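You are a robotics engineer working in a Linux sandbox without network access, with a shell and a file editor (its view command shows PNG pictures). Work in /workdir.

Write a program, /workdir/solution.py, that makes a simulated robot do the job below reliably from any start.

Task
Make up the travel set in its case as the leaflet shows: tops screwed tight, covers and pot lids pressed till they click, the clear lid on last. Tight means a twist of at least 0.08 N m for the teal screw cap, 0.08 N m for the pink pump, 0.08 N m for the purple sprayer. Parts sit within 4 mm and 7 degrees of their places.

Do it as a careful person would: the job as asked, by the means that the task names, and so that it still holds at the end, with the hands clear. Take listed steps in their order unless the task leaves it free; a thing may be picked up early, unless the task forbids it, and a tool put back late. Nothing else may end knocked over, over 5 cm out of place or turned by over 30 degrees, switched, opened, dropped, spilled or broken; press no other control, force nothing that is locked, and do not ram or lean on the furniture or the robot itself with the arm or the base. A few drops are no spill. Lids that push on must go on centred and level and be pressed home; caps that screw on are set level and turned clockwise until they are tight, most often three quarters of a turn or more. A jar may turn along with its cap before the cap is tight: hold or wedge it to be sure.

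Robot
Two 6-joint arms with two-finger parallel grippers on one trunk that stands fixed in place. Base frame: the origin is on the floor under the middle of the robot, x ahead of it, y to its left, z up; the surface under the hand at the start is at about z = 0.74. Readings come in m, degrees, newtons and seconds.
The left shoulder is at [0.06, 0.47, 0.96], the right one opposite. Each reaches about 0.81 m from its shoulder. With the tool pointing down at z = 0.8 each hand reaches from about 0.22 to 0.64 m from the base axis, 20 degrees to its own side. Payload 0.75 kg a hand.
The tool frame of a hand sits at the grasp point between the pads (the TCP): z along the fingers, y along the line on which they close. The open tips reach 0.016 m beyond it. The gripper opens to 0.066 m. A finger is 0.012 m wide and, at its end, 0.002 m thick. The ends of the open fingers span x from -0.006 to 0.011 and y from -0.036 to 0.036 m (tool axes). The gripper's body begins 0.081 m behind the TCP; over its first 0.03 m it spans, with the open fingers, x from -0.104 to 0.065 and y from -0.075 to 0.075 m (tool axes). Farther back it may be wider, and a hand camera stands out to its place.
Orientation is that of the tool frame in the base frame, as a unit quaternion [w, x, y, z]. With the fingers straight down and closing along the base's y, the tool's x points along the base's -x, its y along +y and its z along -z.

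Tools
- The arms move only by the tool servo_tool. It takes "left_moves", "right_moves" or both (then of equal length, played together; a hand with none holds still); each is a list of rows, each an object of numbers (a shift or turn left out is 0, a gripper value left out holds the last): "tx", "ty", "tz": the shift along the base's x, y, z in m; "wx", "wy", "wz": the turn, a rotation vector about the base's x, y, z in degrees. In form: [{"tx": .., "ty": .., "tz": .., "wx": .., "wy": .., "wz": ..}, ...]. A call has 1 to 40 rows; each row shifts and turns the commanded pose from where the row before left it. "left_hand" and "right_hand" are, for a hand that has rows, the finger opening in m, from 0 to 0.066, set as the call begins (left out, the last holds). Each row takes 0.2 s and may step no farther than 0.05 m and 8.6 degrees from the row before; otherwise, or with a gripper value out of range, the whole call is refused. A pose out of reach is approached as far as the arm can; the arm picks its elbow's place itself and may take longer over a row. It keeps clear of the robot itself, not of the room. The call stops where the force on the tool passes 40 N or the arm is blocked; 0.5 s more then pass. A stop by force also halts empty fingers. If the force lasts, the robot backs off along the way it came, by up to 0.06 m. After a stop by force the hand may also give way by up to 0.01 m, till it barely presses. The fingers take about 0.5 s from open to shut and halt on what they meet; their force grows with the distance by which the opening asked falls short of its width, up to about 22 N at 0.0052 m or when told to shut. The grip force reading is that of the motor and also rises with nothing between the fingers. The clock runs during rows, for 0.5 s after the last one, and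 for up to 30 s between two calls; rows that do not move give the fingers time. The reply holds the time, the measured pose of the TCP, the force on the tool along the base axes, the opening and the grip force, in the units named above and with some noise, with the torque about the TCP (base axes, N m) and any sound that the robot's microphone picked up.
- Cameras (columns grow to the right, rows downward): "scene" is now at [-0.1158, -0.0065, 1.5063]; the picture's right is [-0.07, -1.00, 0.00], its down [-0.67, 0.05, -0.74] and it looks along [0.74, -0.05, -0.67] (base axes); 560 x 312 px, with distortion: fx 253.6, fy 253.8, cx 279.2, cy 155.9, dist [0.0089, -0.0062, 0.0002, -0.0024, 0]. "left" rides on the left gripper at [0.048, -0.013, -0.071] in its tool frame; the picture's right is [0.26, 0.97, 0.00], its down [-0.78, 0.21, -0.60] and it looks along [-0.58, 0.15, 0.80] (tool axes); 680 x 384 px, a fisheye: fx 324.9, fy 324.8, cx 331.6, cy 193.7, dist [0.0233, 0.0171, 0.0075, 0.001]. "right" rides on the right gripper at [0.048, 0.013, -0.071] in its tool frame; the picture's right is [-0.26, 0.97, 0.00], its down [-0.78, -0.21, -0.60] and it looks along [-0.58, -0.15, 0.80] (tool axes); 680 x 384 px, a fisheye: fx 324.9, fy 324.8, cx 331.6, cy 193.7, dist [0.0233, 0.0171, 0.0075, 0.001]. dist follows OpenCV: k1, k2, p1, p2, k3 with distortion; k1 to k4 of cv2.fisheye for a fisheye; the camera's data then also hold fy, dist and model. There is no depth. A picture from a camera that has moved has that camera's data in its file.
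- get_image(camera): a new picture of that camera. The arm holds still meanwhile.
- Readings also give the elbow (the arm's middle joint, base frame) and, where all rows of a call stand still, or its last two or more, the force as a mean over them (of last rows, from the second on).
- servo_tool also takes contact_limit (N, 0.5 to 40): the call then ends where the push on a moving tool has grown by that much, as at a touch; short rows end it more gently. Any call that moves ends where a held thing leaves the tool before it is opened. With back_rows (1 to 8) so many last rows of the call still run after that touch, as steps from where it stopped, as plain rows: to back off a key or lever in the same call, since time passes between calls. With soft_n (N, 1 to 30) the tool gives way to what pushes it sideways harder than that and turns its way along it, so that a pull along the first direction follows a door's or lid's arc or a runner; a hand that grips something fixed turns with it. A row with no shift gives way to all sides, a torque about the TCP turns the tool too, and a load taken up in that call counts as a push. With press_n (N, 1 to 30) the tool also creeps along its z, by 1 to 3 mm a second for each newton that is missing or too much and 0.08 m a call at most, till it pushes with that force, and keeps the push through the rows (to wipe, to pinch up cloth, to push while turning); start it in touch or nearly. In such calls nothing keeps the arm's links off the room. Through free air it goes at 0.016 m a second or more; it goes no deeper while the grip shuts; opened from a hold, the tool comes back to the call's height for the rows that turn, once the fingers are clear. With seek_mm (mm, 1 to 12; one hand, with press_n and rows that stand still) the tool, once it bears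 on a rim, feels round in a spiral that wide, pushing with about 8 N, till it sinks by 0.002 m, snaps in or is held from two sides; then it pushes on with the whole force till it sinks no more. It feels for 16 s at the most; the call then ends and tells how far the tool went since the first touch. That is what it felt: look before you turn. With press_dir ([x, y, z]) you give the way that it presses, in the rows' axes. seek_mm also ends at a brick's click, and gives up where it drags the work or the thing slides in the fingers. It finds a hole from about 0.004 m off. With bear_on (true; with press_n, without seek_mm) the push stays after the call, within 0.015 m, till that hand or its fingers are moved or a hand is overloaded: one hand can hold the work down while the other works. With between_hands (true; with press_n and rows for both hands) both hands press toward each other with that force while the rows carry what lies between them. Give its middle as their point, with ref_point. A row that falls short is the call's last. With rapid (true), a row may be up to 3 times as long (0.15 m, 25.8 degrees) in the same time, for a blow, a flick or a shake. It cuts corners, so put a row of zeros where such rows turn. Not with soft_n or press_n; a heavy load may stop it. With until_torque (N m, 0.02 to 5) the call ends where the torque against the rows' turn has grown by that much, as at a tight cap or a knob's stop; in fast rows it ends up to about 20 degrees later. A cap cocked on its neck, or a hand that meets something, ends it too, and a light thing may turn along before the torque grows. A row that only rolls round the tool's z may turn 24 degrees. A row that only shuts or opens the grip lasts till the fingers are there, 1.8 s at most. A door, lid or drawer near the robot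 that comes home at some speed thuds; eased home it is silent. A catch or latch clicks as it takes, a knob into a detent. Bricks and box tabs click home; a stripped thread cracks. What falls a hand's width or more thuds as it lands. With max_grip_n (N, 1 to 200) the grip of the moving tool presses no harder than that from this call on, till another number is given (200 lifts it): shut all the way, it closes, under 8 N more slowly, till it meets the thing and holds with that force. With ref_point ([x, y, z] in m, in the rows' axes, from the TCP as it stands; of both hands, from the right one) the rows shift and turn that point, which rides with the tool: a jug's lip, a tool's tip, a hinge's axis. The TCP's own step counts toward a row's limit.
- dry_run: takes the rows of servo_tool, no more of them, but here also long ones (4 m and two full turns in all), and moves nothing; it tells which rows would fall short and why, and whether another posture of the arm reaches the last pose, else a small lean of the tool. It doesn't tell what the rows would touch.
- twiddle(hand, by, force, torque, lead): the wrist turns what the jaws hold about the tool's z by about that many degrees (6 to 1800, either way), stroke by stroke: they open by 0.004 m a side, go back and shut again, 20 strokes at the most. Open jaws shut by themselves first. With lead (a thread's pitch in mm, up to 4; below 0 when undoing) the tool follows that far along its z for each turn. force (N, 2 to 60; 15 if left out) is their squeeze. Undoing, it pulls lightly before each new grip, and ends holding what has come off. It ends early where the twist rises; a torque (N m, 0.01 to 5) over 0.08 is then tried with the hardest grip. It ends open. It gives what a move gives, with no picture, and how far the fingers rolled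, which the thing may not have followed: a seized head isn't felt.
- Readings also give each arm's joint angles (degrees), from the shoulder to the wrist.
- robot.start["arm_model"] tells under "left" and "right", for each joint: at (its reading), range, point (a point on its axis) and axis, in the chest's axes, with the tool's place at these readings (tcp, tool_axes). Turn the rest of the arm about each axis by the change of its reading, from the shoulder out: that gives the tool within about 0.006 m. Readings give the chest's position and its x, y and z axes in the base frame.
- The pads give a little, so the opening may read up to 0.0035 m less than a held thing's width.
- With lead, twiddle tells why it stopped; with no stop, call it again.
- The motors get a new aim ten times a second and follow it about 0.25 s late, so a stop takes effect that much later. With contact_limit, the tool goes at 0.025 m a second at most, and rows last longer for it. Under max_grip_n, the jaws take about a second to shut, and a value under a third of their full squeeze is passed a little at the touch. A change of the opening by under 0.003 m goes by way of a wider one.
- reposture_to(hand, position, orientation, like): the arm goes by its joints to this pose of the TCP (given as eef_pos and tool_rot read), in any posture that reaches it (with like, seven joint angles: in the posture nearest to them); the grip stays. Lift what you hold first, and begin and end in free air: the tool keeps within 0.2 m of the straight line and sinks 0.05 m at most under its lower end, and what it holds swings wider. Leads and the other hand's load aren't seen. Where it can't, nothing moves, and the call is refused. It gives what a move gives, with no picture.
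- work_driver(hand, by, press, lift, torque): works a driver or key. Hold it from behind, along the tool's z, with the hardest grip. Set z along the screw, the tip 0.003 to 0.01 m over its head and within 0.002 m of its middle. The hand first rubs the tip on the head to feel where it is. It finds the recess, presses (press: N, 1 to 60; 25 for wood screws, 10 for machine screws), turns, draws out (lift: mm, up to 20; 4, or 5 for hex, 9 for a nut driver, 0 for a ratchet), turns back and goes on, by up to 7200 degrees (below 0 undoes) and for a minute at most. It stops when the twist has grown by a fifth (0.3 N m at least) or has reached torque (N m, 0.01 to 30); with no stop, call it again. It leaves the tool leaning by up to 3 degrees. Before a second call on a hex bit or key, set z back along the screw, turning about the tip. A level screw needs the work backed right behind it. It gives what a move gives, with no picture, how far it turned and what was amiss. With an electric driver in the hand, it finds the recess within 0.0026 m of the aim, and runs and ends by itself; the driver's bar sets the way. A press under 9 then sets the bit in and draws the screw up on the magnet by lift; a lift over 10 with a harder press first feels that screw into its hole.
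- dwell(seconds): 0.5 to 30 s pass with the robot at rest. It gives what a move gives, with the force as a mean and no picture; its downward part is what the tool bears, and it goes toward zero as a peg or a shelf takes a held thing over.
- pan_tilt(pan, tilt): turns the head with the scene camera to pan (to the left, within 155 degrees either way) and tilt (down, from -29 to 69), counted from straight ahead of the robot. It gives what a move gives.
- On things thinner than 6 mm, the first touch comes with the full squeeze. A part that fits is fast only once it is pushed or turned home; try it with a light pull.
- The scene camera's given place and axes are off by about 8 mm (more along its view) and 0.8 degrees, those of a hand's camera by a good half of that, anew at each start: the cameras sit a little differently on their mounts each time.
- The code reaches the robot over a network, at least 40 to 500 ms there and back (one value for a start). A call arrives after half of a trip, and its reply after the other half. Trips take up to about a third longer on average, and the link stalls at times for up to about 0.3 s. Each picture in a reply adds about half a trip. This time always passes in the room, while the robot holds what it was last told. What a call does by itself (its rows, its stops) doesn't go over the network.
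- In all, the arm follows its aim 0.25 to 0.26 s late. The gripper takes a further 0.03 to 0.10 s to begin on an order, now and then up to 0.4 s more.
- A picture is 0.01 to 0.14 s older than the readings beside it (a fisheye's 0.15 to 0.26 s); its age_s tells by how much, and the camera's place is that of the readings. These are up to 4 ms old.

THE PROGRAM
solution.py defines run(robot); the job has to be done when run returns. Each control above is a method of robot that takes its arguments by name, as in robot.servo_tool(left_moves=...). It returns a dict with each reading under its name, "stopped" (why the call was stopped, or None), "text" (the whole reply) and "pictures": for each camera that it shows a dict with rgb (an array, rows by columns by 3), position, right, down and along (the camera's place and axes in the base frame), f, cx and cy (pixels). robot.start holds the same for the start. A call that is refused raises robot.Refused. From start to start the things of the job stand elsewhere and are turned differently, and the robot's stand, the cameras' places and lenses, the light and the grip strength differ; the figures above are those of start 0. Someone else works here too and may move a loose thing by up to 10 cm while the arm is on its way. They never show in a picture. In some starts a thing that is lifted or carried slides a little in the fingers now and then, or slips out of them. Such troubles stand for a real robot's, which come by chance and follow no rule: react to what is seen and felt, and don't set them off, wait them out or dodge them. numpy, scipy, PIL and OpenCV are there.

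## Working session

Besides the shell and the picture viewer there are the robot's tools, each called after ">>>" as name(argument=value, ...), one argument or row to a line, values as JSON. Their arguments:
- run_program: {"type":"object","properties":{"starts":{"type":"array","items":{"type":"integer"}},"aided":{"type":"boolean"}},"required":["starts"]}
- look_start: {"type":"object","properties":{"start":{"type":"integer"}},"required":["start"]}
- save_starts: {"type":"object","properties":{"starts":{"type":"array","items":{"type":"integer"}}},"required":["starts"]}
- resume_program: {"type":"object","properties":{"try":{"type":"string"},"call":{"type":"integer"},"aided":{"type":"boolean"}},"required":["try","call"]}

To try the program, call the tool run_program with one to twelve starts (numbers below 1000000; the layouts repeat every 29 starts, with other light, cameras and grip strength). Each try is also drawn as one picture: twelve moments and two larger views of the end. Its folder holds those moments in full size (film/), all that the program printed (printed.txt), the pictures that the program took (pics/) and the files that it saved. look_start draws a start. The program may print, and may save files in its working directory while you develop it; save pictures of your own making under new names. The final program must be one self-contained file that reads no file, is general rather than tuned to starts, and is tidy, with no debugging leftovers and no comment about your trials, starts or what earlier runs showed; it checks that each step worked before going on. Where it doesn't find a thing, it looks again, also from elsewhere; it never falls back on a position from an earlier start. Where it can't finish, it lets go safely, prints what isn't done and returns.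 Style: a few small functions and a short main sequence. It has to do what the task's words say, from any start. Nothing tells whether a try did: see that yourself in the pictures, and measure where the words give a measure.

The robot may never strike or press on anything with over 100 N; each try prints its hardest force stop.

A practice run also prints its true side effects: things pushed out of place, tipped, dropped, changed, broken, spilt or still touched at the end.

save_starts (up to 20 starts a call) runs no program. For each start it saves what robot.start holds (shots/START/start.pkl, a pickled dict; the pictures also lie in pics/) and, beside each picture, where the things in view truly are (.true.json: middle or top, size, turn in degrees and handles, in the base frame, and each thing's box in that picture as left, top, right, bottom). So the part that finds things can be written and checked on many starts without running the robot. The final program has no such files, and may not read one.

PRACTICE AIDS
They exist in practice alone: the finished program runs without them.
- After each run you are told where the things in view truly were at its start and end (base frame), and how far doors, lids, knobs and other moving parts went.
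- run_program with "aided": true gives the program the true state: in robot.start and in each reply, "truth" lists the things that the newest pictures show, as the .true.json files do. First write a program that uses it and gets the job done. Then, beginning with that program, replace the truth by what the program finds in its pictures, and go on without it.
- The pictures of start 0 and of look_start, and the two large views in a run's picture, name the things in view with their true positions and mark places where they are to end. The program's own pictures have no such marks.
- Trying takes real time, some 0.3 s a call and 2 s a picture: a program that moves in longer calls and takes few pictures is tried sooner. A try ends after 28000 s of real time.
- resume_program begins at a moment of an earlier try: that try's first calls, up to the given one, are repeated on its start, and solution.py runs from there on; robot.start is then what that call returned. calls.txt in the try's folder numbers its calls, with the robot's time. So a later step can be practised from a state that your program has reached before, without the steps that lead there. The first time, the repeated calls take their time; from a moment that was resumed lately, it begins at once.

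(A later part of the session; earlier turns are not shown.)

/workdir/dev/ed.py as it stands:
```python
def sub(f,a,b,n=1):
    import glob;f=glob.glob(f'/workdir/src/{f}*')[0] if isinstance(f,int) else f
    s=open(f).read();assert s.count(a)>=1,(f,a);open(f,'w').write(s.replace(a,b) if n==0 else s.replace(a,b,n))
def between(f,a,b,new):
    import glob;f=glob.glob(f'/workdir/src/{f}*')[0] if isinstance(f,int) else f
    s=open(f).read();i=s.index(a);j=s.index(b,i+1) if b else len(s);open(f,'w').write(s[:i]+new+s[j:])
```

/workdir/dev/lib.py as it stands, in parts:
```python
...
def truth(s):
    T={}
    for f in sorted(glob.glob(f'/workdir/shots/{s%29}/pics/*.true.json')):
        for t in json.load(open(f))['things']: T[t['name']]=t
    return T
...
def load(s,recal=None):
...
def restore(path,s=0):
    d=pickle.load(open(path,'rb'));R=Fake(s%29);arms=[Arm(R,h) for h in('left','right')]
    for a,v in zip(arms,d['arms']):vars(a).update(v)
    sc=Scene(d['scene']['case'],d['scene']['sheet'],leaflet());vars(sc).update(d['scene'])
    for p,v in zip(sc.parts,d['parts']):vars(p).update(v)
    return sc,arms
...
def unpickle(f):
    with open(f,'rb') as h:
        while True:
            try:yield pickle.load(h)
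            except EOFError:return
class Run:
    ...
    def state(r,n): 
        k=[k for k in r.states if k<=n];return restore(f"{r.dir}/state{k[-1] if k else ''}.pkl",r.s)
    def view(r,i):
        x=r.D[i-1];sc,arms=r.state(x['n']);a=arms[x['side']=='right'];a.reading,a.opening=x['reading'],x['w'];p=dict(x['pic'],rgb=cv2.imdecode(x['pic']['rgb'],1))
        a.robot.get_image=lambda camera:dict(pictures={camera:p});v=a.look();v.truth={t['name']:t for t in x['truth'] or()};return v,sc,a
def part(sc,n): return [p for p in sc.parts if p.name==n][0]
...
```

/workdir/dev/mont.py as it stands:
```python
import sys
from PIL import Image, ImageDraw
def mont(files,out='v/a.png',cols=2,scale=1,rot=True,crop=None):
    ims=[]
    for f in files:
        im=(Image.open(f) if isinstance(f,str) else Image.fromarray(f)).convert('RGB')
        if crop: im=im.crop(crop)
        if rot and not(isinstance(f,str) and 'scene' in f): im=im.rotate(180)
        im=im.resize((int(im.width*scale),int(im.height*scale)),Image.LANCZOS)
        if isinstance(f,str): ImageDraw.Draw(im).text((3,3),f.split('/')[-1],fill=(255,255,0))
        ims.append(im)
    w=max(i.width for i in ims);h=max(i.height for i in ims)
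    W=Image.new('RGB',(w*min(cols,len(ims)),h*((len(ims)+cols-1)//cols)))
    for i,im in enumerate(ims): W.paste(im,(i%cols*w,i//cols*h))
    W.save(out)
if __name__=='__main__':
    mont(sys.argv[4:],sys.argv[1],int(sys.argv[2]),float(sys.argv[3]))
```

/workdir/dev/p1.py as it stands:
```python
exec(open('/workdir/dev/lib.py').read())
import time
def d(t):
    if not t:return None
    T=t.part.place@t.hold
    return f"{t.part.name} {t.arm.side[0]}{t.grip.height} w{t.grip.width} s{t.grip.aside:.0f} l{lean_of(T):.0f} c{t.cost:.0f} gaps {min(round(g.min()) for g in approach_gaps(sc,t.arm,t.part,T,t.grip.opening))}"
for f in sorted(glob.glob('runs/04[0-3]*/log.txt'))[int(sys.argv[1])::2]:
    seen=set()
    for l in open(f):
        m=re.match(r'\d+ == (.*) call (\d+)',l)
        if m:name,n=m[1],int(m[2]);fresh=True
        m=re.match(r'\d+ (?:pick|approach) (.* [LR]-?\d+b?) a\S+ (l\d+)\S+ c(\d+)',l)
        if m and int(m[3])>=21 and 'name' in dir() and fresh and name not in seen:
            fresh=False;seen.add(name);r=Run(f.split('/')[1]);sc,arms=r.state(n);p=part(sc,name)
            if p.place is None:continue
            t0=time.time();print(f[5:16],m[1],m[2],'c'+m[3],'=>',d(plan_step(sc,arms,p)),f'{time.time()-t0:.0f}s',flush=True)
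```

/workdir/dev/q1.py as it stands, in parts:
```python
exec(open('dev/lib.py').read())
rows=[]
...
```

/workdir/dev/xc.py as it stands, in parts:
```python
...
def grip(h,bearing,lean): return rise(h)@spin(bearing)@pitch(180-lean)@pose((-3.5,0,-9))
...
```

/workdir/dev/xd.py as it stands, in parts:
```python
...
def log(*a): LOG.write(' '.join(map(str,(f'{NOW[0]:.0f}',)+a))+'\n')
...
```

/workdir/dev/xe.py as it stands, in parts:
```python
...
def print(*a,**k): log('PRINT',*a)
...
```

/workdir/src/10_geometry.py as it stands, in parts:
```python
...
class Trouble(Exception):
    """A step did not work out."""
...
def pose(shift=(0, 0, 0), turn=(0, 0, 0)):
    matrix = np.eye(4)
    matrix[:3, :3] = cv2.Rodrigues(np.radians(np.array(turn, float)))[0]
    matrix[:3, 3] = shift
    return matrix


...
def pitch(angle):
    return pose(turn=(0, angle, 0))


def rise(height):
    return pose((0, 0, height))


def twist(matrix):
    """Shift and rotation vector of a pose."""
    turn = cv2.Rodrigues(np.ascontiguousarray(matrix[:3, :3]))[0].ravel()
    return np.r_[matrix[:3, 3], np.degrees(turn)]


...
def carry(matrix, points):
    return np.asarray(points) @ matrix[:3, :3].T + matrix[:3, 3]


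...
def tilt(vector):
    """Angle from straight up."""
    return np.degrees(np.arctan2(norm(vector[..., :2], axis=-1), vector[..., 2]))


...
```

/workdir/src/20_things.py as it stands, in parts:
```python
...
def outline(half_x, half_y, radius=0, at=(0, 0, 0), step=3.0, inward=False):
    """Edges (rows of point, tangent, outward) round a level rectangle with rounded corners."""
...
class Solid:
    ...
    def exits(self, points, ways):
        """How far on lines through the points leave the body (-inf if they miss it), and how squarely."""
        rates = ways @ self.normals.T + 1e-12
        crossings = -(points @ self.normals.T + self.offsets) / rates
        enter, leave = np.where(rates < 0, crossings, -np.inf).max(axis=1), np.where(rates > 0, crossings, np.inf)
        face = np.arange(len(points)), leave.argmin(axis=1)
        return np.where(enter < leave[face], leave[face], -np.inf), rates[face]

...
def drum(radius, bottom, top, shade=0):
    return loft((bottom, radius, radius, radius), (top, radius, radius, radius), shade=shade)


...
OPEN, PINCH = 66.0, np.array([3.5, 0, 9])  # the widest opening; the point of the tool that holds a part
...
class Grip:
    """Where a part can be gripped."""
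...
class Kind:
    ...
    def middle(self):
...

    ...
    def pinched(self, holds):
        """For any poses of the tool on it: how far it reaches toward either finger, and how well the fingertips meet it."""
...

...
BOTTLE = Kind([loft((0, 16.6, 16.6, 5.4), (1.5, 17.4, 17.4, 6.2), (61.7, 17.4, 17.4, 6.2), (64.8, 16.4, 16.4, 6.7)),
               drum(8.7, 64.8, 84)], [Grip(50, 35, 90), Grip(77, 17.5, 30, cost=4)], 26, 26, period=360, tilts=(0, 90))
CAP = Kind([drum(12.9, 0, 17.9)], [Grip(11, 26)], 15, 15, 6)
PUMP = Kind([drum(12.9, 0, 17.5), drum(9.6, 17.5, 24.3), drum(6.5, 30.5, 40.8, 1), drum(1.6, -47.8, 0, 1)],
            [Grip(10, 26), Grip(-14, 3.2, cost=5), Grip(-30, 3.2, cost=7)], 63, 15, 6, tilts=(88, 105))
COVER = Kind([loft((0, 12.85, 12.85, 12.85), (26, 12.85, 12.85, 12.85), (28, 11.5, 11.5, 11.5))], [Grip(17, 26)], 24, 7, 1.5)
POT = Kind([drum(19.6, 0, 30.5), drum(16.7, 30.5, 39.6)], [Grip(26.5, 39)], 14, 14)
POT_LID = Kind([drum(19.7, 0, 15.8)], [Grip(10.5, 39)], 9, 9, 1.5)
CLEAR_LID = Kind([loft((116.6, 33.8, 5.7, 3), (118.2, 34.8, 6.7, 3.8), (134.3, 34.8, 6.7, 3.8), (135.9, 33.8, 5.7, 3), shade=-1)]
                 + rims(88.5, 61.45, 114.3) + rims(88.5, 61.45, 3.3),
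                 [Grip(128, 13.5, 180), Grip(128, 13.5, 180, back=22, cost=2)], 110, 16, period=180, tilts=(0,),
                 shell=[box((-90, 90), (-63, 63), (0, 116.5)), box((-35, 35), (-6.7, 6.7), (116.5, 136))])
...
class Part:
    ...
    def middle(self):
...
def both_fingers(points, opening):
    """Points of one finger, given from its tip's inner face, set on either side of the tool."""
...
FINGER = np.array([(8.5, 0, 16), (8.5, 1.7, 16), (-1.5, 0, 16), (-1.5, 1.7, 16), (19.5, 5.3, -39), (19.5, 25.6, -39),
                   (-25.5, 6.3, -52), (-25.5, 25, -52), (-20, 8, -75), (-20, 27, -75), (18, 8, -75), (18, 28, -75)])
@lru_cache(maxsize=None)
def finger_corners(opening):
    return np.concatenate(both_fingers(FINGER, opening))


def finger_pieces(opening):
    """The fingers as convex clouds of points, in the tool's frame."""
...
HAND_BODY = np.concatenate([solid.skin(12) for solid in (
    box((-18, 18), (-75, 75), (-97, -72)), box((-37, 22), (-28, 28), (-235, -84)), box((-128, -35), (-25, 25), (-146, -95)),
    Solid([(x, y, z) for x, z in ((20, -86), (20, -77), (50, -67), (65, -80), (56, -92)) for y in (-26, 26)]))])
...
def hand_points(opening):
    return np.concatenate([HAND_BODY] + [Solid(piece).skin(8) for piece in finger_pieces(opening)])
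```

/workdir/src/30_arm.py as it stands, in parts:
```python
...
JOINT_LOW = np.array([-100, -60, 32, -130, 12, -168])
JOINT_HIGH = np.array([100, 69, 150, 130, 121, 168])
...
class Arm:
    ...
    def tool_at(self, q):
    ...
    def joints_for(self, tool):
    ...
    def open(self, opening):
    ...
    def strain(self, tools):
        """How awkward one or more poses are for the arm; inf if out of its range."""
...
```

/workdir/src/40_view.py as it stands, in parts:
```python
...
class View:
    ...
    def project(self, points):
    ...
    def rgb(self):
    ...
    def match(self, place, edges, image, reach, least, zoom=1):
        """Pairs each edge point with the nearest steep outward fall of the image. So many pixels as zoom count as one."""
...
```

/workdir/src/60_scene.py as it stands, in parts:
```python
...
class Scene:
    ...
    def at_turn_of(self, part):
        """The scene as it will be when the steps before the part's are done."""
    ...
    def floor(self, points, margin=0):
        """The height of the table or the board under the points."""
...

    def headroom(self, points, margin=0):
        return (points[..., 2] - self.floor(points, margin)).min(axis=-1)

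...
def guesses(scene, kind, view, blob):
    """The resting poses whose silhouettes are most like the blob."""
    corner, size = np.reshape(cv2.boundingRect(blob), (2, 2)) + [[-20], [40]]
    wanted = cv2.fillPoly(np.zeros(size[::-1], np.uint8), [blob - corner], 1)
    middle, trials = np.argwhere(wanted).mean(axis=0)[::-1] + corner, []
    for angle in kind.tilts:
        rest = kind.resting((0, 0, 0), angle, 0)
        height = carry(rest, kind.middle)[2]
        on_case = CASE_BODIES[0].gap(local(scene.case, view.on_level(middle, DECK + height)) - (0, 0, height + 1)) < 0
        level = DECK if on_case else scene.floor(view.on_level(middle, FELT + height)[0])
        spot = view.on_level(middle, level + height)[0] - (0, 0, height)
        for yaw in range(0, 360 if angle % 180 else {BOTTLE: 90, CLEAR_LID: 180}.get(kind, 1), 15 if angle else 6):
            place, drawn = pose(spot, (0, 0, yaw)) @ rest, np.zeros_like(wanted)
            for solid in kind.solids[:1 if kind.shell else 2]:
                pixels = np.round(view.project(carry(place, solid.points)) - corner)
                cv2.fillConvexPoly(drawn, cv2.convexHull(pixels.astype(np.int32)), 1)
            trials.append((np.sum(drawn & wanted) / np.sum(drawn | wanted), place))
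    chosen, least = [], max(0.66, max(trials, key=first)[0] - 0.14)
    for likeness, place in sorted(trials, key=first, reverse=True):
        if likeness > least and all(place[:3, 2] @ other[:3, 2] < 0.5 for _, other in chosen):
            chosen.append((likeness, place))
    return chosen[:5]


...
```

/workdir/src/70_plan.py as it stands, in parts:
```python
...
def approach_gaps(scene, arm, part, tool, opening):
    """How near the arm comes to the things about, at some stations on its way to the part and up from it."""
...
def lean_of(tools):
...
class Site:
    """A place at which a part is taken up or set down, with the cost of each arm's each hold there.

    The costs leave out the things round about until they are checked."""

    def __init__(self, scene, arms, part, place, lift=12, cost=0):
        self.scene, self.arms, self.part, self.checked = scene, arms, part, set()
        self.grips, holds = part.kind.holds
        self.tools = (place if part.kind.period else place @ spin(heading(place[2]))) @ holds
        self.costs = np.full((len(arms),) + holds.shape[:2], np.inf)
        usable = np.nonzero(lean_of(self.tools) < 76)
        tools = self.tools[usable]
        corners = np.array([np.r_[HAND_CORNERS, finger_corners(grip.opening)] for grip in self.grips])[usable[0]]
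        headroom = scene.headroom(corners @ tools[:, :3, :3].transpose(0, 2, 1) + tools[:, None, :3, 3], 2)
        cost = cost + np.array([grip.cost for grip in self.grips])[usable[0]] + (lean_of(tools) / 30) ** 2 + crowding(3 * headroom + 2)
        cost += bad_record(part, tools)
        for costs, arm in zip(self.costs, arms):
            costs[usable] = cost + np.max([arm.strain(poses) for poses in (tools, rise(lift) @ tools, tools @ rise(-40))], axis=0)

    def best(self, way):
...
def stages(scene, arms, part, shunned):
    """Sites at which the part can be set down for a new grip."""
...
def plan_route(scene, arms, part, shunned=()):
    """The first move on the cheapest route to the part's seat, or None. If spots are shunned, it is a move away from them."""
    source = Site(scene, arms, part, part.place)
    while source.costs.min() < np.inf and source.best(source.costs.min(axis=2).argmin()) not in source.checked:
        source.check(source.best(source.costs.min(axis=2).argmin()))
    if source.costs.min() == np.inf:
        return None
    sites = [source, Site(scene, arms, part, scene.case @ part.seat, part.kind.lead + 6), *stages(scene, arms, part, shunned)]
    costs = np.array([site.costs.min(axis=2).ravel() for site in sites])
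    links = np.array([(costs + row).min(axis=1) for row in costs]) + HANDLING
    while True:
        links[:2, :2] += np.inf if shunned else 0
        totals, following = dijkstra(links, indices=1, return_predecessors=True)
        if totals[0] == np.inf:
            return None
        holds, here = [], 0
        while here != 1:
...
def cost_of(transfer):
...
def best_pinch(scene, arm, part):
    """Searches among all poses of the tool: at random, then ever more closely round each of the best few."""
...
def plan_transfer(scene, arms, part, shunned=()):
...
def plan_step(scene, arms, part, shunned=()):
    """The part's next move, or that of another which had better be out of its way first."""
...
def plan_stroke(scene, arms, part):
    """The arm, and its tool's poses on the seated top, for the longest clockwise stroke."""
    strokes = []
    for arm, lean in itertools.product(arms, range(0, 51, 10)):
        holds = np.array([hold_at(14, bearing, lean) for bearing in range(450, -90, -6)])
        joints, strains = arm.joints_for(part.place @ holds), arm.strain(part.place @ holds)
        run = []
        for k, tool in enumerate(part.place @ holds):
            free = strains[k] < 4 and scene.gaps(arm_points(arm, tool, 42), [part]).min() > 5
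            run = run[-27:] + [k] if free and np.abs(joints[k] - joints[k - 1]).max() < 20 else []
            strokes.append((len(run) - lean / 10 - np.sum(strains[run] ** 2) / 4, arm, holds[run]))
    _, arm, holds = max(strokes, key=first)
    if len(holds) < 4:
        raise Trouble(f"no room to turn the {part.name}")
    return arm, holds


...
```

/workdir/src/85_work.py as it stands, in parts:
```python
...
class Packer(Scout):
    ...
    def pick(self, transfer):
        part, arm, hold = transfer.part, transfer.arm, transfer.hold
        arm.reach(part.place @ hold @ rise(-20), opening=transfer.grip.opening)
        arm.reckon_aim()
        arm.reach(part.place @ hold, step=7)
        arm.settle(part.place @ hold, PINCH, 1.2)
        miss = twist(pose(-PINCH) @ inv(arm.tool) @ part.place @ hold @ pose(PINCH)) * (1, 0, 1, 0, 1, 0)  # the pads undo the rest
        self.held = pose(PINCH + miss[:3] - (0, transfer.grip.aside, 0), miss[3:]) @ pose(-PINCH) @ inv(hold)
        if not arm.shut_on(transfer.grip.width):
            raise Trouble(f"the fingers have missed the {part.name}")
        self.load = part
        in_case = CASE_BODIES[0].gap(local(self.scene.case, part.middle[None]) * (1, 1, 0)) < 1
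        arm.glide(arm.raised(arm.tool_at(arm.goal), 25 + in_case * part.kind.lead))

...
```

```bash
cd /workdir && grep -h "approach purple sprayer\|pick purple sprayer" runs/*_start6/log.txt | cut -c1-120; cat > dev/q3.py <<'E'
exec(open('dev/lib.py').read())
import time
def d(t):
    if not t:return None
    T=t.part.place@t.hold
    return f"{t.arm.side[0]}{t.grip.height} w{t.grip.width} l{lean_of(T):.0f} y{abs(90-tilt(T[:,1])):.0f} c{t.cost:.0f}"
seen=set()
for f in sorted(glob.glob('runs/0[34]*/state.pkl'),reverse=True):
    s=int(f.split('start')[1].split('/')[0])
    if s%29 in seen:continue
    seen.add(s%29)
    if s%29%2!=int(sys.argv[1]):continue
    try:sc,arms=restore(f,s)
    except Exception as e:print(f,e);continue
    for p in sc.parts[1:]:
        if p.place is None or p.middle[0]<520:continue
        later=sc.at_turn_of(p);t=plan_transfer(later,arms,p)
        if cost_of(t)>19:
            later.parts=later.parts[later.parts.index(p):]
            print(f[5:16],s%29,p.name,p.middle.round(),d(t),'| empty',d(plan_transfer(later,arms,p)),flush=True)
E
(python dev/q3.py 0 > /tmp/a0 & python dev/q3.py 1 > /tmp/a1; wait); cat /tmp/a0 /tmp/a1
```

```text
120 pick purple sprayer L-14 a110 l29>5 c36 @320,42,t105
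606 pick purple sprayer L10 a-70 l35>70 c15
597 pick purple sprayer L0 a129 l45>45 c32 @318,52,t105
627 pick purple sprayer R10 a-60 l46>60 c17
886 pick purple sprayer L0 a122 l46>46 c33 @318,52,t105
917 pick purple sprayer R10 a-60 l47>60 c18
045_start66 8 pink pump [646. -48. 753.] r0 w42 l37 y4 c25 | empty r0 w42 l38 y3 c23
045_start66 8 yellow pot [601. 146. 764.] l0 w38 l15 y12 c22 | empty l0 w38 l14 y13 c21
045_start64 6 purple sprayer [604.  86. 755.] l0 w26 l31 y31 c31 | empty l0 w26 l34 y33 c32
045_start62 4 pink pump [ 549. -344.  753.] r10 w26 l32 y0 c27 | empty r10 w26 l12 y0 c21
045_start58 0 green pot lid [ 639. -121.  756.] r0 w39 l32 y1 c22 | empty r0 w39 l32 y1 c19
043_start28 28 pink pump [598.  -7. 761.] r10 w26 l38 y0 c24 | empty r10 w26 l38 y0 c15
043_start28 28 purple sprayer [ 569. -262.  762.] r10 w26 l24 y15 c22 | empty r10 w26 l24 y15 c20
043_start24 24 yellow pot lid [561.  36. 756.] r10.5 w39 l40 y0 c21 | empty l10.5 w39 l30 y0 c9
043_start24 24 green pot lid [ 696. -193.  748.] r0 w40 l42 y8 c25 | empty r0 w40 l42 y8 c23
043_start22 22 teal screw cap [610. -32. 757.] r0 w26 l49 y9 c37 | empty r0 w27 l34 y8 c19
043_start22 22 pink pump [ 671. -312.  753.] r0 w26 l20 y20 c25 | empty r10 w26 l15 y15 c24
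043_start16 16 teal screw cap [541.  -7. 757.] r11 w26 l40 y0 c23 | empty l11 w26 l30 y0 c10
043_start16 16 purple sprayer [564. -81. 753.] r0 w26 l22 y18 c24 | empty r0 w26 l27 y20 c21
042_start20 20 pink pump [626. -34. 755.] r0 w26 l34 y10 c33 | empty r0 w27 l38 y5 c31
042_start20 20 pink cover [ 630. -201.  753.] r17 w26 l20 y0 c20 | empty r17 w26 l20 y0 c19
040_start14 14 pink pump [ 559. -134.  761.] r0 w26 l16 y16 c24 | empty r10 w26 l23 y15 c20
040_start10 10 pink pump [605.   7. 761.] l0 w14 l43 y14 c30 | empty l0 w13 l32 y0 c24
040_start10 10 pink cover [ 642. -154.  753.] r17 w26 l30 y0 c21 | empty r17 w26 l30 y0 c19
035_start18 18 teal screw cap [ 650. -262.  753.] r11 w26 l10 y0 c20 | empty r11 w26 l10 y0 c18
035_start18 18 yellow pot [626.  88. 763.] l0 w38 l20 y9 c23 | empty l26.5 w39 l30 y0 c11
045_start83 25 pink pump [ 593. -414.  755.] r10 w26 l5 y0 c21 | empty r10 w26 l5 y0 c19
045_start65 7 teal screw cap [ 639. -100.  749.] r0 w26 l25 y9 c32 | empty r0 w26 l25 y9 c30
045_start65 7 pink pump [ 610. -201.  761.] r10 w26 l8 y0 c27 | empty r10 w26 l8 y0 c24
045_start63 5 purple sprayer [606. -51. 761.] r0 w42 l34 y6 c26 | empty r0 w42 l35 y2 c22
045_start59 1 purple bottle [696. 282. 757.] l50 w35 l30 y0 c20 | empty l50 w35 l30 y0 c20
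045_start59 1 pink pump [ 671. -128.  753.] r0 w41 l34 y2 c23 | empty r0 w41 l34 y2 c21
045_start59 1 purple sprayer [ 658. -228.  755.] r10 w26 l15 y14 c26 | empty r10 w26 l15 y14 c24
045_start59 1 pink cover [ 608. -292.  762.] r0 w27 l12 y8 c21 | empty r0 w27 l12 y8 c20
043_start27 27 teal screw cap [ 608. -199.  756.] r11 w26 l12 y3 c22 | empty r11 w26 l12 y3 c20
042_start17 17 pink pump [ 546. -438.  755.] r10 w26 l15 y0 c22 | empty r10 w26 l15 y0 c20
042_start17 17 pink cover [ 632. -180.  753.] r17 w26 l20 y0 c20 | empty r17 w26 l20 y0 c19
042_start17 17 yellow pot lid [613.  -8. 754.] r0 w39 l55 y20 c22 | empty r10.5 w39 l47 y14 c19
042_start15 15 pink pump [ 722. -327.  753.] r0 w26 l26 y26 c23 | empty r0 w26 l26 y26 c21
042_start15 15 purple sprayer [ 590. -347.  761.] r0 w41 l10 y3 c23 | empty r0 w41 l10 y3 c21
040_start11 11 yellow pot lid [ 711. -205.  748.] r10.5 w39 l40 y0 c21 | empty r10.5 w39 l40 y0 c18
035_start9/ 9 pink pump [ 602. -180.  761.] r0 w42 l10 y6 c29 | empty r0 w42 l10 y6 c24
035_start9/ 9 yellow pot lid [591. -62. 756.] r10.5 w39 l30 y0 c21 | empty r10.5 w39 l30 y0 c18
```

```bash
cd /workdir && cat > dev/q4.py <<'E'
exec(open('dev/lib.py').read())
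r=Run('045_start64');ims=[]
D=[d for d in unpickle(r.dir+'/drives.pkl') if 826.5<d['t']<827.9]
for i in (96,97,98,100):
    v,sc,a=r.view(i);im=v.rgb.clip(0,255).astype(np.uint8).copy()
    P=carry(sc.board,outline(155,380)[:,0]);P=P[norm(P-(600,80,748),axis=1)<200]
    for q in v.project(P):cv2.circle(im,tuple(np.round(q).astype(int)),1,(255,0,0),-1)
    T=a.tool_at(D[-1]['reading']+a.offsets)
    F=carry(T,finger_corners(34)[[0,1,2,3,12,13,14,15]])
    for q in v.project(F):cv2.circle(im,tuple(np.round(q).astype(int)),2,(0,255,255),-1)
    ims.append(im)
print(F,[t for t in v.truth.values() if 'board' in t['name'] or 'mat' in t['name']],v.truth['travel case'],sc.case[:3,3],sc.board[:3,3])
mont(ims,'v/a.png',2,0.9)
E
python dev/q4.py
```

```text
[[616.42  72.66 769.22]
 [617.28  71.5  770.11]
 [608.3   66.82 769.44]
 [609.17  65.66 770.33]
 [599.19  95.96 751.43]
 [598.33  97.12 750.54]
 [591.08  90.12 751.65]
 [590.21  91.29 750.76]] [{'name': 'brown felt board', 'centre': [0.455, 0.068, 0.771], 'size': [0.76, 0.31, 0.062], 'yaw': -90.0, 'tilt': 0, 'foot_top_z': [0.74, 0.802]}] {'name': 'travel case', 'centre': [0.495, 0.068, 0.764], 'size': [0.184, 0.13, 0.032], 'yaw': -90.0, 'tilt': 0, 'foot_top_z': [0.748, 0.78]} [473.97  79.7  780.  ] [434.  80. 748.]
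```

View /workdir/v/a.png

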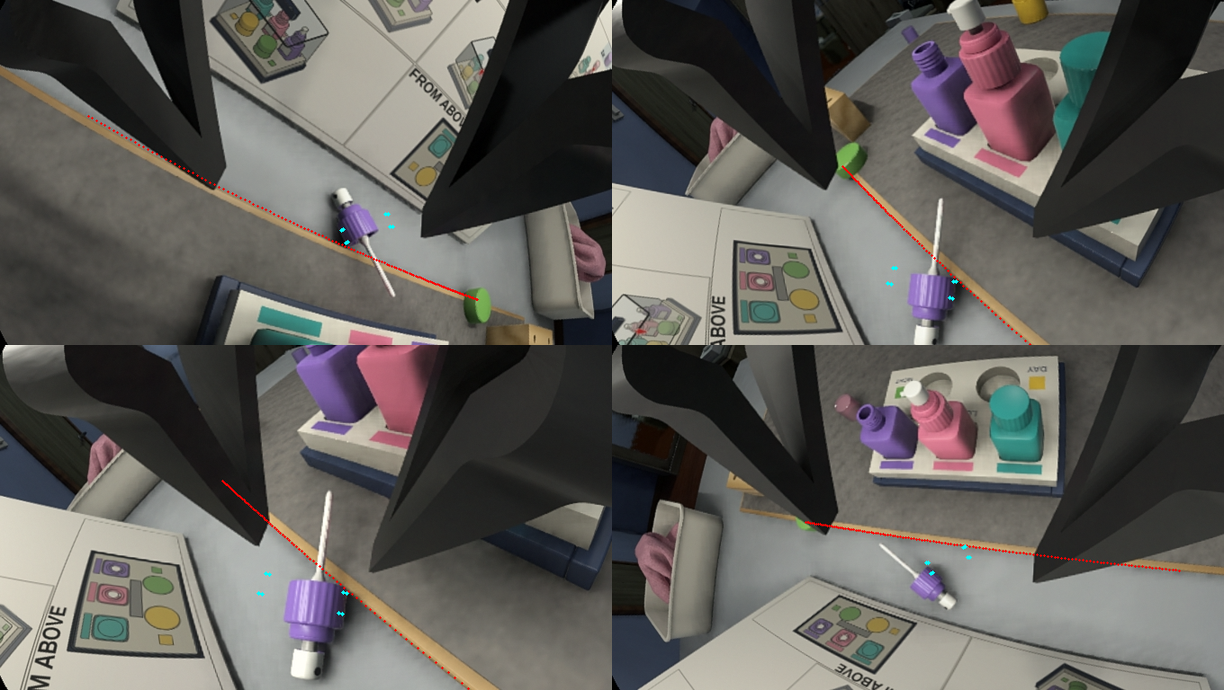

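```bash
cd /workdir && python - <<'E'
exec(open('dev/ed.py').read())
sub(70,'''            strokes.append((len(run) - lean / 10 - np.sum(strains[run] ** 2) / 4, arm, holds[run]))
    _, arm, holds = max(strokes, key=first)
    if len(holds) < 4:
        raise Trouble(f"no room to turn the {part.name}")
    return arm, holds
''','''            if len(run) > 3:
                strokes.append((np.sum(1 / (1 + strains[run] ** 2 / 4)) - lean / 10, arm, holds[run]))
    if not strokes:
        raise Trouble(f"there is no room to turn the {part.name}")
    return max(strokes, key=first)[1:]
''')
sub(20,'Grip(77, 17.5, 30, cost=4)','Grip(77, 17.5, 30, cost=8)')
sub(20,'''def finger_corners(opening):
    return np.concatenate(both_fingers(FINGER, opening))
''','''def finger_corners(opening):
    """The fingers' corners, and their edges near the tips."""
    edges = [FINGER[:4] + share * (FINGER[4:8] - FINGER[:4]) for share in (0.05, 0.1, 0.16)]
    return np.concatenate(both_fingers(np.concatenate([FINGER, *edges]), opening))
''')
sub(20,'return np.concatenate([HAND_BODY] + [Solid','return np.concatenate([HAND_BODY, finger_corners(opening)] + [Solid')
sub(60,'''    def headroom(self, points, margin=0):
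        return (points[..., 2] - self.floor(points, margin)).min(axis=-1)''','''    def headroom(self, points):
        return (points[..., 2] - self.floor(points, 2)).min(axis=-1)''')
sub(70,'tools[:, None, :3, 3], 2)','tools[:, None, :3, 3])')
sub(70,'''    The costs leave out the things round about until they are checked."""

    def __init__(self, scene, arms, part, place, lift=12, cost=0):''','''    The arm must be able to lift and tilt the part there by so much. The costs leave out
    the things round about until they are checked."""

    def __init__(self, scene, arms, part, place, lift=12, tilts=(), cost=0):''')
sub(70,'''        for costs, arm in zip(self.costs, arms):
            costs[usable] = cost + np.max([arm.strain(poses) for poses in (tools, rise(lift) @ tools, tools @ rise(-40))], axis=0)
''','''        nearby = [tools, tools @ rise(-40)] + [rise(lift) @ tools @ pitch(angle) for angle in tilts]
        for costs, arm in zip(self.costs, arms):
            costs[usable] = cost + np.max([arm.strain(poses) for poses in nearby], axis=0)
''')
sub(70,'lift=12, tilts=(), cost=0','lift=12, tilts=(0,), cost=0')
sub(70,'''    sites = [source, Site(scene, arms, part, scene.case @ part.seat, part.kind.lead + 6), *stages(scene, arms, part, shunned)]
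''','''    seat = Site(scene, arms, part, scene.case @ part.seat, part.kind.lead + 6, (-3, 3))
    sites = [source, seat, *stages(scene, arms, part, shunned)]
''')
sub(85,'''        miss = twist(pose(-PINCH) @ inv(arm.tool) @ part.place @ hold @ pose(PINCH)) * (1, 0, 1, 0, 1, 0)  # the pads undo the rest
''','''        miss = twist(pose(-PINCH) @ inv(arm.tool) @ part.place @ hold @ pose(PINCH))
        if norm(miss[:3]) > 5 + 2 * len(part.failures):
            raise Trouble(f"the fingers do not get round the {part.name}")
        miss *= (1, 0, 1, 0, 1, 0)  # the pads undo the rest
''')
E
grep -n "headroom" src/*.py; cat > dev/q5.py <<'E'
exec(open('/workdir/dev/lib.py').read())
import time
def d(t):
    if not t:return None
    T=t.part.place@t.hold;al=np.degrees(np.arctan2(-t.hold[2,0],-t.hold[2,2]))
    return f"{t.part.name} {t.arm.side[0].upper()}{t.grip.height:.0f}{'b' if t.grip.back else ''} a{al:.0f}",f"l{lean_of(T):.0f} y{abs(90-tilt(T[:,1])):.0f} w{t.grip.width} c{t.cost:.0f} {t.final}"
for f in sorted(glob.glob('runs/045*/log.txt'))[int(sys.argv[1])::2]:
    fresh=False
    for l in open(f):
        m=re.match(r'\d+ == (.*) call (\d+)',l)
        if m:
            name,n=m[1],int(m[2]);fresh=True;r=Run.__new__(Run);sc,arms=restore(f[:-7]+f'state{n}.pkl',int(f.split('start')[1][:2]));p=part(sc,name)
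            if p.seated and not p.fast:
                try:a,h=plan_stroke(sc,arms,p);x=(a.side[0],len(h),round(lean_of(p.place@h[0])))
                except Trouble as e:x=e
                print(f[5:16],'stroke',name,x)
        m=re.match(r'\d+ approach (.* [LR]-?\d+b? a\S+) (.*)',l)
        if m and fresh and p.place is not None:
            fresh=False;x=d(plan_step(sc,arms,p))
            if not x or x[0]!=m[1]:print(f[5:16],m[1],m[2],'=>',x,flush=True)
E
(python dev/q5.py 0 > /tmp/a0 2>&1 & python dev/q5.py 1 > /tmp/a1 2>&1; wait); cat /tmp/a0 /tmp/a1 | cut -c5-170
```

```text
src/60_scene.py:41:    def headroom(self, points):
src/70_plan.py:51:        headroom = scene.headroom(corners @ tools[:, :3, :3].transpose(0, 2, 1) + tools[:, None, :3, 3])
src/70_plan.py:52:        cost = cost + np.array([grip.cost for grip in self.grips])[usable[0]] + (lean_of(tools) / 30) ** 2 + crowding(3 * headroom + 2)
src/70_plan.py:156:        lacks = [3 - scene.headroom(carry(part.place, hand)), 3 - min(solid.gap(hand, 3) for solid in part.kind.bodies)]
start58 purple bottle L77 a30 l30>30 c18 => ('purple bottle L50 a0', 'l0 y0 w35 c21 False')
start58 stroke teal screw cap ('l', 24, 30)
start58 stroke pink pump ('l', 17, 30)
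start58 purple sprayer R10 a60 l28>60 c13 => ('purple sprayer R10 a-60', 'l28 y0 w26 c14 True')
start58 stroke purple sprayer ('r', 9, 40)
start58 stroke purple sprayer ('r', 9, 40)
start58 stroke purple sprayer ('r', 9, 40)
start58 stroke purple sprayer ('r', 9, 40)
start58 stroke purple sprayer ('r', 9, 40)
start58 stroke purple sprayer ('r', 9, 40)
start58 stroke purple sprayer ('r', 9, 40)
start58 stroke purple sprayer ('r', 9, 40)
start58 stroke purple sprayer ('r', 9, 40)
start58 stroke purple sprayer ('r', 9, 40)
start58 green pot lid R0 a-31 l32>32 c22 @378,8,t0 => ('green pot lid R0 a-32', 'l32 y2 w39 c23 False')
start60 stroke teal screw cap ('l', 25, 30)
start60 stroke pink pump ('l', 18, 30)
start60 stroke purple sprayer ('r', 22, 30)
start60 purple cover R17 a20 l20>20 c8 => ('purple cover R17 a30', 'l30 y1 w26 c8 True')
start62 teal bottle L50 a0 l0>0 c5 => ('teal bottle L50 a10', 'l10 y0 w35 c5 True')
start62 purple bottle L50 a-20 l20>20 c7 => ('purple bottle L50 a-30', 'l30 y0 w35 c7 True')
start62 stroke teal screw cap ('l', 28, 0)
start62 stroke pink pump ('l', 28, 20)
start62 stroke purple sprayer ('l', 11, 20)
start62 green pot lid R10 a40 l40>40 c13 => ('green pot lid R10 a0', 'l0 y0 w39 c13 False')
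start64 stroke teal screw cap ('l', 28, 20)
start64 stroke pink pump ('l', 24, 30)
start64 purple sprayer L0 a-102 l31>31 c31 @319,53,t105 => ('purple sprayer L0 a-167', 'l29 y2 w27 c42 False')
start64 green pot L26 a-10 l10>10 c10 => ('green pot L26 a-20', 'l20 y0 w39 c10 True')
start66 stroke teal screw cap ('l', 25, 30)
start66 stroke pink pump ('l', 18, 30)
start66 stroke purple sprayer ('r', 22, 30)
start66 yellow pot L0 a3 l12>12 c22 @342,16,t2 => ('yellow pot L0 a1', 'l12 y11 w38 c22 False')
start59 stroke teal screw cap ('l', 26, 30)
start59 pink pump R0 a-52 l34>34 c23 @345,-71,t88 => ('pink pump R0 a-96', 'l34 y3 w41 c24 False')
start59 pink pump R10 a60 l29>60 c12 => ('pink pump R10 a-60', 'l29 y0 w26 c12 True')
start59 stroke pink pump ('l', 18, 30)
start59 purple sprayer R10 a-100 l15>5 c26 @346,-292,t105 => ('purple sprayer R0 a-99', 'l15 y14 w26 c27 False')
start59 stroke purple sprayer ('r', 22, 40)
start59 pink cover R0 a-8 l12>12 c21 @346,-80,t0 => ('pink cover R0 a-5', 'l5 y1 w26 c23 False')
start59 purple cover R17 a20 l20>20 c8 => ('purple cover R17 a30', 'l30 y0 w26 c8 True')
start59 green pot L26 a-20 l20>20 c12 => ('green pot L26 a30', 'l29 y3 w39 c12 True')
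start61 purple bottle L50 a-40 l40>40 c15 => ('purple bottle L50 a0', 'l0 y0 w35 c23 False')
start61 stroke teal screw cap ('l', 26, 30)
start61 stroke pink pump ('l', 18, 30)
start61 stroke purple sprayer ('r', 21, 40)
start63 stroke teal screw cap ('l', 25, 30)
start63 stroke pink pump ('l', 18, 30)
start63 stroke purple sprayer ('r', 22, 40)
start63 pink cover R17 a30 l30>30 c10 => ('pink cover R17 a40', 'l40 y0 w26 c11 True')
start63 pink cover R17 a30 l30>30 c15 => ('pink cover R17 a40', 'l40 y0 w26 c15 True')
start63 purple cover R17 a20 l20>20 c8 => ('purple cover R17 a30', 'l30 y0 w26 c8 True')
start63 yellow pot L26 a10 l10>10 c10 => ('yellow pot L26 a20', 'l20 y0 w39 c11 True')
start65 pink bottle L50 a0 l0>0 c5 => ('pink bottle L50 a10', 'l10 y0 w35 c5 True')
start65 stroke teal screw cap ('l', 28, 0)
start65 stroke pink pump ('l', 28, 0)
start65 stroke purple sprayer ('l', 19, 10)
start65 clear lid L128 a10 l10>10 c6 => ('clear lid L128 a20', 'l20 y0 w13.5 c6 True')
start83 pink bottle L77 a40 l40>40 c17 => ('pink bottle L50 a0', 'l0 y0 w35 c19 False')
start83 purple bottle R77 a-40 l50>40 c19 => ('purple bottle R50 a-30', 'l60 y0 w35 c23 False')
start83 stroke teal screw cap ('l', 20, 40)
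start83 stroke pink pump ('r', 10, 40)
start83 stroke purple sprayer ('r', 18, 40)
start83 green pot R26 a20 l20>20 c11 => ('green pot R26 a30', 'l30 y0 w39 c11 True')
start83 green pot lid R10 a20 l20>20 c11 => ('green pot lid R10 a30', 'l30 y0 w39 c11 True')
```

```bash
cd /workdir && cat > dev/q6.py <<'E'
exec(open('dev/lib.py').read())
r=Run('045_start64');sc,arms=r.state(458);p=part(sc,'purple sprayer');a=arms[0]
def show(sc):
    c,h,g=best_pinch(sc,a,p)
    if h is None:print(None);return
    T=p.place@h;hand=carry(h,hand_points(g.opening))
    print(round(c,1),g,'pinch at',carry(h,PINCH),'fit',p.kind.pinched(h[None])[2],'q',a.joints_for(T).round(),'lean',lean_of(T),'head',sc.headroom(carry(p.place,hand)),[round(x.min()) for x in approach_gaps(sc,a,p,T,g.opening)])
    t=plan_route(sc,arms,p);print(t and (t.cost,t.grip))
show(sc)
s2=copy(sc);s2.parts=sc.parts[5:];show(s2)
JOINT_LOW[2]=24;JOINT_HIGH[1]=70;show(sc)
E
python dev/q6.py; python - <<'E'
import pickle
s=pickle.load(open('/workdir/shots/0/start.pkl','rb'));print(s['arm_model']['left']['range'])
E
```

```text
11.1 Grip(height=0, width=27, step=15, back=0, cost=0, play=8, aside=np.float64(11.765765403401456)) pinch at [-9.01  4.58 22.32] fit [0.95] q [ 31.  69.  34.  10.  49. 164.] lean 29.209358905023638 head 6.855437978450368 [6, 6, 12, 12, 9]
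None
9.2 Grip(height=0, width=26, step=15, back=0, cost=0, play=8, aside=np.float64(6.761983578663939)) pinch at [-6.52  8.29 18.04] fit [0.93] q [ 28.  69.  37.  27.  49. 131.] lean 34.43604755052147 head 2.590067289146532 [10, 12, 10, 7, 12]
(np.float64(34.68475992861325), Grip(height=-14, width=3.2, step=15, back=0, cost=5, play=12, aside=0))
7.9 Grip(height=0, width=26, step=15, back=0, cost=0, play=8, aside=np.float64(7.811683998577701)) pinch at [-8.99  3.52 18.91] fit [0.97] q [ 30.  69.  36.  18.  48. 148.] lean 31.591360777295623 head 4.737259867463422 [6, 12, 9, 12, 12]
None
[[-175.0, 175.0], [-104.0, 70.0], [0.0, 0.0], [2.0, 178.0], [-175.0, 175.0], [-105.0, 126.0], [-175.0, 175.0]]
```

```bash
cd /workdir && dev/mk 1 "('045_start64',458)" "lambda s,p: p.name!='purple sprayer' or p.seated" && echo ok
```

```text
ok
```

>>> resume_program(
  try="045_start64",
  call=458,
  aided=true,
)

```text
start 64: the program ran to its end; ended at 989 s after 101 calls; force stops 0; side effects: none; picture: runs/046_start64/film.png
truly, at the start (base frame, m): teal travel bottle middle [0.31, 0.252, 0.79], turned 29.0 degrees; pink travel bottle middle [0.355, 0.521, 0.757], turned 18.0 degrees; purple travel bottle middle [0.308, 0.18, 0.79], turned -39.0 degrees; yellow travel pot middle [0.313, -0.071, 0.768], turned -142.0 degrees; green travel pot middle [0.412, 0.254, 0.768], turned -165.0 degrees; clear case lid middle [0.536, 0.415, 0.816], turned 65.0 degrees; teal screw cap middle [0.618, -0.219, 0.754], turned -114.0 degrees; pink pump middle [0.481, -0.357, 0.753], turned -144.0 degrees; purple sprayer middle [0.615, 0.067, 0.758], turned -3.0 degrees; pink pump cover middle [0.464, -0.085, 0.762], turned 81.0 degrees; purple sprayer cover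 middle [0.35, -0.333, 0.754], turned 111.0 degrees; yellow pot lid middle [0.556, -0.308, 0.756], turned -176.0 degrees; green pot lid middle [0.6, -0.116, 0.756], turned 109.0 degrees; travel case middle [0.495, 0.068, 0.764], turned -90.0 degrees; brown felt board middle [0.455, 0.068, 0.771], turned -90.0 degrees; travel set leaflet middle [0.781, 0.095, 0.873], turned -93.0 degrees
truly, at the end (base frame, m): teal travel bottle middle [0.522, 0.125, 0.796], turned -91.0 degrees; pink travel bottle middle [0.522, 0.068, 0.796], turned -92.0 degrees; purple travel bottle middle [0.521, 0.012, 0.796], turned -90.0 degrees; yellow travel pot middle [0.313, -0.071, 0.768], turned -142.0 degrees; green travel pot middle [0.412, 0.254, 0.768], turned -165.0 degrees; clear case lid middle [0.536, 0.415, 0.816], turned 65.0 degrees; teal screw cap middle [0.522, 0.125, 0.832], turned 117.0 degrees; pink pump middle [0.522, 0.068, 0.82], turned 7.0 degrees; purple sprayer middle [0.521, 0.012, 0.825], turned -71.0 degrees; pink pump cover middle [0.464, -0.085, 0.762], turned 81.0 degrees; purple sprayer cover middle [0.35, -0.333, 0.754], turned 111.0 degrees; yellow pot lid middle [0.556, -0.308, 0.756], turned -176.0 degrees; green pot lid middle [0.6, -0.116, 0.756], turned 109.0 degrees
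truly, parts that move: pedal bin lid turns from 0 (shut) to 94 (open) degrees: -0 at the start, -0 to -0 on the way, -0 at the end
```

```bash
cd /workdir && d=$(ls runs | tail -1); cut -c1-170 runs/$d/log.txt | head -50
```

```text
0 == purple sprayer call 458
0 approach purple sprayer L0 a-167 l29>29 c42 @306,64,t105
827    refit #2 [-0.  -0.3 -0.  -0.  -0.  -0.2] 0.92/221 ERR [ 0.4  0.2 -0.1] t105/105
829    refit #3 [-0.1 -0.1  0.  -0.  -0.  -0. ] 0.93/220 ERR [ 0.3  0.2 -0.1] t105/105
838 recover 
841 find_case_again 
844 PRINT A setback with the purple sprayer: the fingers have missed the purple sprayer.
844 == purple sprayer call 475
844 search 
844 look_round [603.9  85.5 754.7]
859 take_stock cpu 18
859 approach purple sprayer L0 a142 l38>38 c33 @311,68,t105
883    refit #10 [-0.7  0.2 -0.   0.  -0.   0. ] 0.99/148 ERR [-1.  -0.3  0.9] t105/105
886    refit #11 [ 0.1  0.1  0.  -0.   0.  -0.1] 0.95/132 ERR [-0.9 -0.2  0.9] t105/105
892 set_down 
897    check_hold #12 [ 0.9 -0.5  2.2  0.2 -0.9 -0.3] 0.52/66 w23.9 ERR [ 1.4  0.6 -2. ] t104/117
906 == purple sprayer call 501
906 approach purple sprayer R10 a60 l44>60 c14
917    refit #14 [-3.1  3.  -6.5  2.1 -2.2 11.6] 0.89/176 ERR [ 0.4 -0.7  0.9] t105/105
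917 == purple sprayer call 506
917 approach purple sprayer R10 a-60 l45>60 c14
926    refit #16 [ 0.1 -0.6  0.  -0.   0.  -0.2] 0.91/153 ERR [ 0.5 -1.3  0.9] t105/105
929    refit #17 [-0.1 -0.  -0.   0.  -0.   0.2] 0.92/143 ERR [ 0.4 -1.4  0.9] t105/105
945    check_hold #18 [-0.   0.2  0.7 -0.2  0.9 -0.3] 0.70/45 w24.2 ERR [-0.4 -0.1  0. ] t1/1
945    sight_seat [-0.3 -0.3  0.1  0.   0.  -0. ] 1.00/145 1.00/28
963    sink True [-1.5 -0.8 22.6 -0.5 -0.1 -0. ]
963     path -0.6,0.1,3.7 -1.0,0.0,0.9 2.1,0.2,1.8 0.3,0.5,1.5 -1.0,-0.1,-0.6 -0.8,0.2,-0.4 0.1,0.6,0.3 -0.1,0.8,-2.2 -0.4,0.9,-3.6
964    check_hold #19 [-0.1  0.   0.1  0.  -1.2  0. ] 0.82/31 w24.2 ERR [ 0.  -0.7 -0.1] t2/2
964    sight_seat [-0.2 -1.   0.2  0.1  0.  -0.1] 0.99/190 1.00/29
979    sink True [-0.5 -0.2  5.4  0.5 -0.2  0.3]
979     path -1.2,-0.7,3.1 0.8,-0.8,3.2 -0.6,-0.4,1.5 -0.5,-0.4,1.0 0.6,-0.5,-1.1 -0.2,-0.2,-1.8 -0.5,-0.1,-1.9 -0.1,-0.2,-2.0 -0.1,-0.2,-2.6
984    onseat purple sprayer #20 0.97/59 [-0.1 -0.   5.1  0.3  0.  -0. ]
984 == purple sprayer call 558
984 == pink cover call 558
984 == purple cover call 558
984 == yellow pot call 558
984 == green pot call 558
984 == yellow pot lid call 558
984 == green pot lid call 558
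984 == clear lid call 558
984 PRINT The travel set is made up.
989 end cpu 34
```

```bash
cd /workdir && cat > dev/q6.py <<'E'
exec(open('dev/lib.py').read())
r=Run('045_start64');sc,arms=r.state(458);p=part(sc,'purple sprayer');a=arms[0]
c,h,g=best_pinch(sc,a,p);print(h)
for x,z in ((1.5, 14), (5.5, 14), (3.5, 10.5), (3.5, 7), (3.5, 4)):
    t=carry(h,(x,0,z))
    for side in (1,-1):
        e=max((s.exits(t[None],side*h[None,:3,1]) for s in p.kind.bodies),key=lambda e:e[0][0]);print(x,z,side,np.ravel(e),t+side*e[0]*h[:3,1])
E
python dev/q6.py; grep -n "grip_width\|grip" runs/046_start64/calls.txt | sed -n 1,3p | cut -c1-200; sed -n 465,472p runs/046_start64/calls.txt | cut -c1-250
```

```text
[[ -0.53   0.22   0.82 -14.52]
 [ -0.84  -0.22  -0.49  11.95]
 [  0.07  -0.95   0.3   19.4 ]
 [  0.     0.     0.     1.  ]]
1.5 14 1 [24.85  0.95] [ 1.52 -1.55  0.  ]
1.5 14 -1 [0.67 0.95] [-4.    3.95 24.3 ]
5.5 14 1 [25.15  0.95] [-0.54 -4.99  0.  ]
5.5 14 -1 [0.37 0.95] [-6.07  0.51 24.3 ]
3.5 10.5 1 [23.91  0.95] [-2.61 -1.31  0.  ]
3.5 10.5 -1 [1.61 0.95] [-8.13  4.19 24.3 ]
3.5 7 1 [22.81  0.95] [-5.71  0.64  0.  ]
3.5 7 -1 [-4.43  0.95] [-9.69  4.6  17.5 ]
3.5 4 1 [21.88  0.95] [-8.37  2.32  0.  ]
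3.5 4 -1 [-6.96  0.29] [-11.6    5.53  14.2 ]
465 831.1 s servo_tool
466 832.5 s servo_tool
467 833.5 s servo_tool
468 834.4 s servo_tool
469 835.4 s servo_tool
470 836.8 s servo_tool
471 838.4 s servo_tool
472 839.6 s servo_tool
```

```bash
cd /workdir && python - <<'E'
exec(open('dev/ed.py').read())
sub(20,'''tilts=(88, 105))
''','''tilts=(88, 105))
PUMP.shell = PUMP.solids + [drum(6.5, 24.3, 30.5)]
''')
sub(60,'kind.solids[:1 if kind.shell else 2]','kind.solids[:1 if kind is CLEAR_LID else 2]')
E
grep -n "shell" src/*.py | cut -c1-120; cat > dev/q6.py <<'E'
exec(open('dev/lib.py').read())
r=Run('045_start64');sc,arms=r.state(458);p=part(sc,'purple sprayer');a=arms[0]
c,h,g=best_pinch(sc,a,p)
T=p.place@h;hand=carry(h,hand_points(g.opening))
print(round(c,1),g,'pinch at',carry(h,PINCH),'fit',p.kind.pinched(h[None])[2],'q',a.joints_for(T).round(),'lean',lean_of(T),'head',sc.headroom(carry(p.place,hand)),[round(x.min()) for x in approach_gaps(sc,a,p,T,g.opening)])
E
python dev/q6.py;  (python dev/p1.py 0 > /tmp/a0 2>&1 & python dev/p1.py 1 > /tmp/a1 2>&1; wait); cat /tmp/a0 /tmp/a1 | cut -c1-150
```

```text
src/20_things.py:136:    shell: list = None  # the room it takes up, if that is more than shows
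src/20_things.py:140:        return self.shell or self.solids
src/20_things.py:189:PUMP.shell = PUMP.solids + [drum(6.5, 24.3, 30.5)]
src/20_things.py:196:                 shell=[box((-90, 90), (-63, 63), (0, 116.5)), box((-35, 35), (-6.7, 6.7), (116.5, 
11.1 Grip(height=0, width=43, step=15, back=0, cost=0, play=8, aside=np.float64(-5.093708121215224)) pinch at [-4.43  7.3  25.69] fit [0.95] q [ 23.  69.  47.  64.  42. -81.] lean 54.00198856503244 head 2.2782518994105203 [2, 3, 12, 12, 2]
040_start10 pink pump L0 l42 c28 => pink pump l0 w13 s1 l42 c31 gaps 2 19s
040_start10 pink cover R17 l30 c21 => pink cover r17 w26 s0 l30 c21 gaps 10 1s
040_start14 purple bottle L0 l42 c39 => purple bottle l0 w17 s-0 l18 c39 gaps 12 7s
040_start14 pink pump R0 l20 c24 => pink pump r0 w26 s-0 l19 c24 gaps 12 10s
041_start14 pink pump R0 l20 c24 => pink pump r0 w26 s-0 l19 c24 gaps 12 11s
042_start16 teal screw cap R11 l40 c21 => teal screw cap r11 w26 s0 l50 c24 gaps 4 1s
042_start16 pink pump R0 l2 c22 => pink pump r0 w41 s0 l7 c24 gaps 12 41s
042_start16 purple sprayer R0 l27 c23 => purple sprayer r0 w26 s-0 l25 c25 gaps 12 18s
042_start19 teal bottle L50 l45 c26 => teal bottle l50 w35 s0 l45 c26 gaps 12 25s
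043_start22 pink pump R0 l15 c25 => pink pump r0 w26 s0 l20 c25 gaps 9 8s
043_start24 yellow pot lid R10 l40 c21 => yellow pot lid r10.5 w39 s0 l40 c21 gaps 10 1s
043_start24 green pot lid R0 l55 c28 => green pot lid r0 w40 s-1 l44 c26 gaps 2 5s
043_start26 pink bottle L50 l0 c21 => pink bottle l50 w35 s0 l0 c21 gaps 12 1s
043_start26 pink pump R10 l12 c21 => pink pump r10 w26 s0 l18 c18 gaps 5 0s
043_start28 pink pump R10 l38 c23 => pink pump r0 w26 s-0 l43 c30 gaps 11 41s
043_start28 purple sprayer R10 l18 c21 => purple sprayer r10 w26 s0 l24 c22 gaps 12 0s
040_start11 purple sprayer R10 l23 c21 => purple sprayer r10 w26 s0 l23 c21 gaps 6 1s
040_start13 pink bottle L50 l10 c22 => pink bottle l50 w35 s0 l10 c22 gaps 12 1s
040_start13 purple sprayer R0 l26 c24 => purple sprayer r0 w26 s-0 l21 c24 gaps 6 27s
040_start6/ pink bottle L50 l0 c21 => pink bottle l50 w35 s0 l0 c21 gaps 12 1s
040_start6/ teal screw cap R11 l16 c21 => teal screw cap r11 w26 s0 l16 c21 gaps 2 1s
040_start6/ purple sprayer L0 l46 c33 => purple sprayer l0 w41 s-0 l40 c34 gaps 9 4s
042_start15 pink pump R0 l26 c23 => pink pump r0 w26 s-0 l28 c24 gaps 8 9s
042_start15 purple sprayer R0 l9 c22 => purple sprayer r0 w41 s0 l7 c23 gaps 9 8s
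042_start17 pink pump R10 l5 c21 => pink pump r10 w26 s0 l15 c22 gaps 12 1s
042_start17 yellow pot lid R0 l55 c22 => yellow pot lid r0 w39 s-0 l55 c22 gaps 5 15s
042_start20 pink pump R0 l33 c29 => pink pump r0 w42 s-0 l42 c33 gaps 12 4s
043_start16 teal screw cap R11 l40 c23 => teal screw cap r0 w26 s0 l41 c19 gaps 7 23s
043_start16 pink pump R0 l2 c22 => pink pump r0 w41 s0 l7 c24 gaps 12 41s
043_start16 purple sprayer R0 l26 c23 => purple sprayer r0 w42 s0 l28 c24 gaps 8 9s
043_start25 purple bottle L50 l0 c26 => purple bottle l50 w35 s0 l0 c34 gaps 12 7s
043_start25 pink pump R10 l5 c21 => pink pump r10 w26 s0 l5 c22 gaps 10 0s
043_start27 pink bottle L50 l1 c21 => pink bottle l50 w35 s0 l1 c21 gaps 12 1s
043_start27 teal screw cap R11 l12 c22 => teal screw cap r11 w26 s0 l12 c22 gaps 4 1s
043_start27 purple sprayer R10 l1 c21 => purple sprayer r10 w26 s0 l1 c21 gaps 10 1s
```

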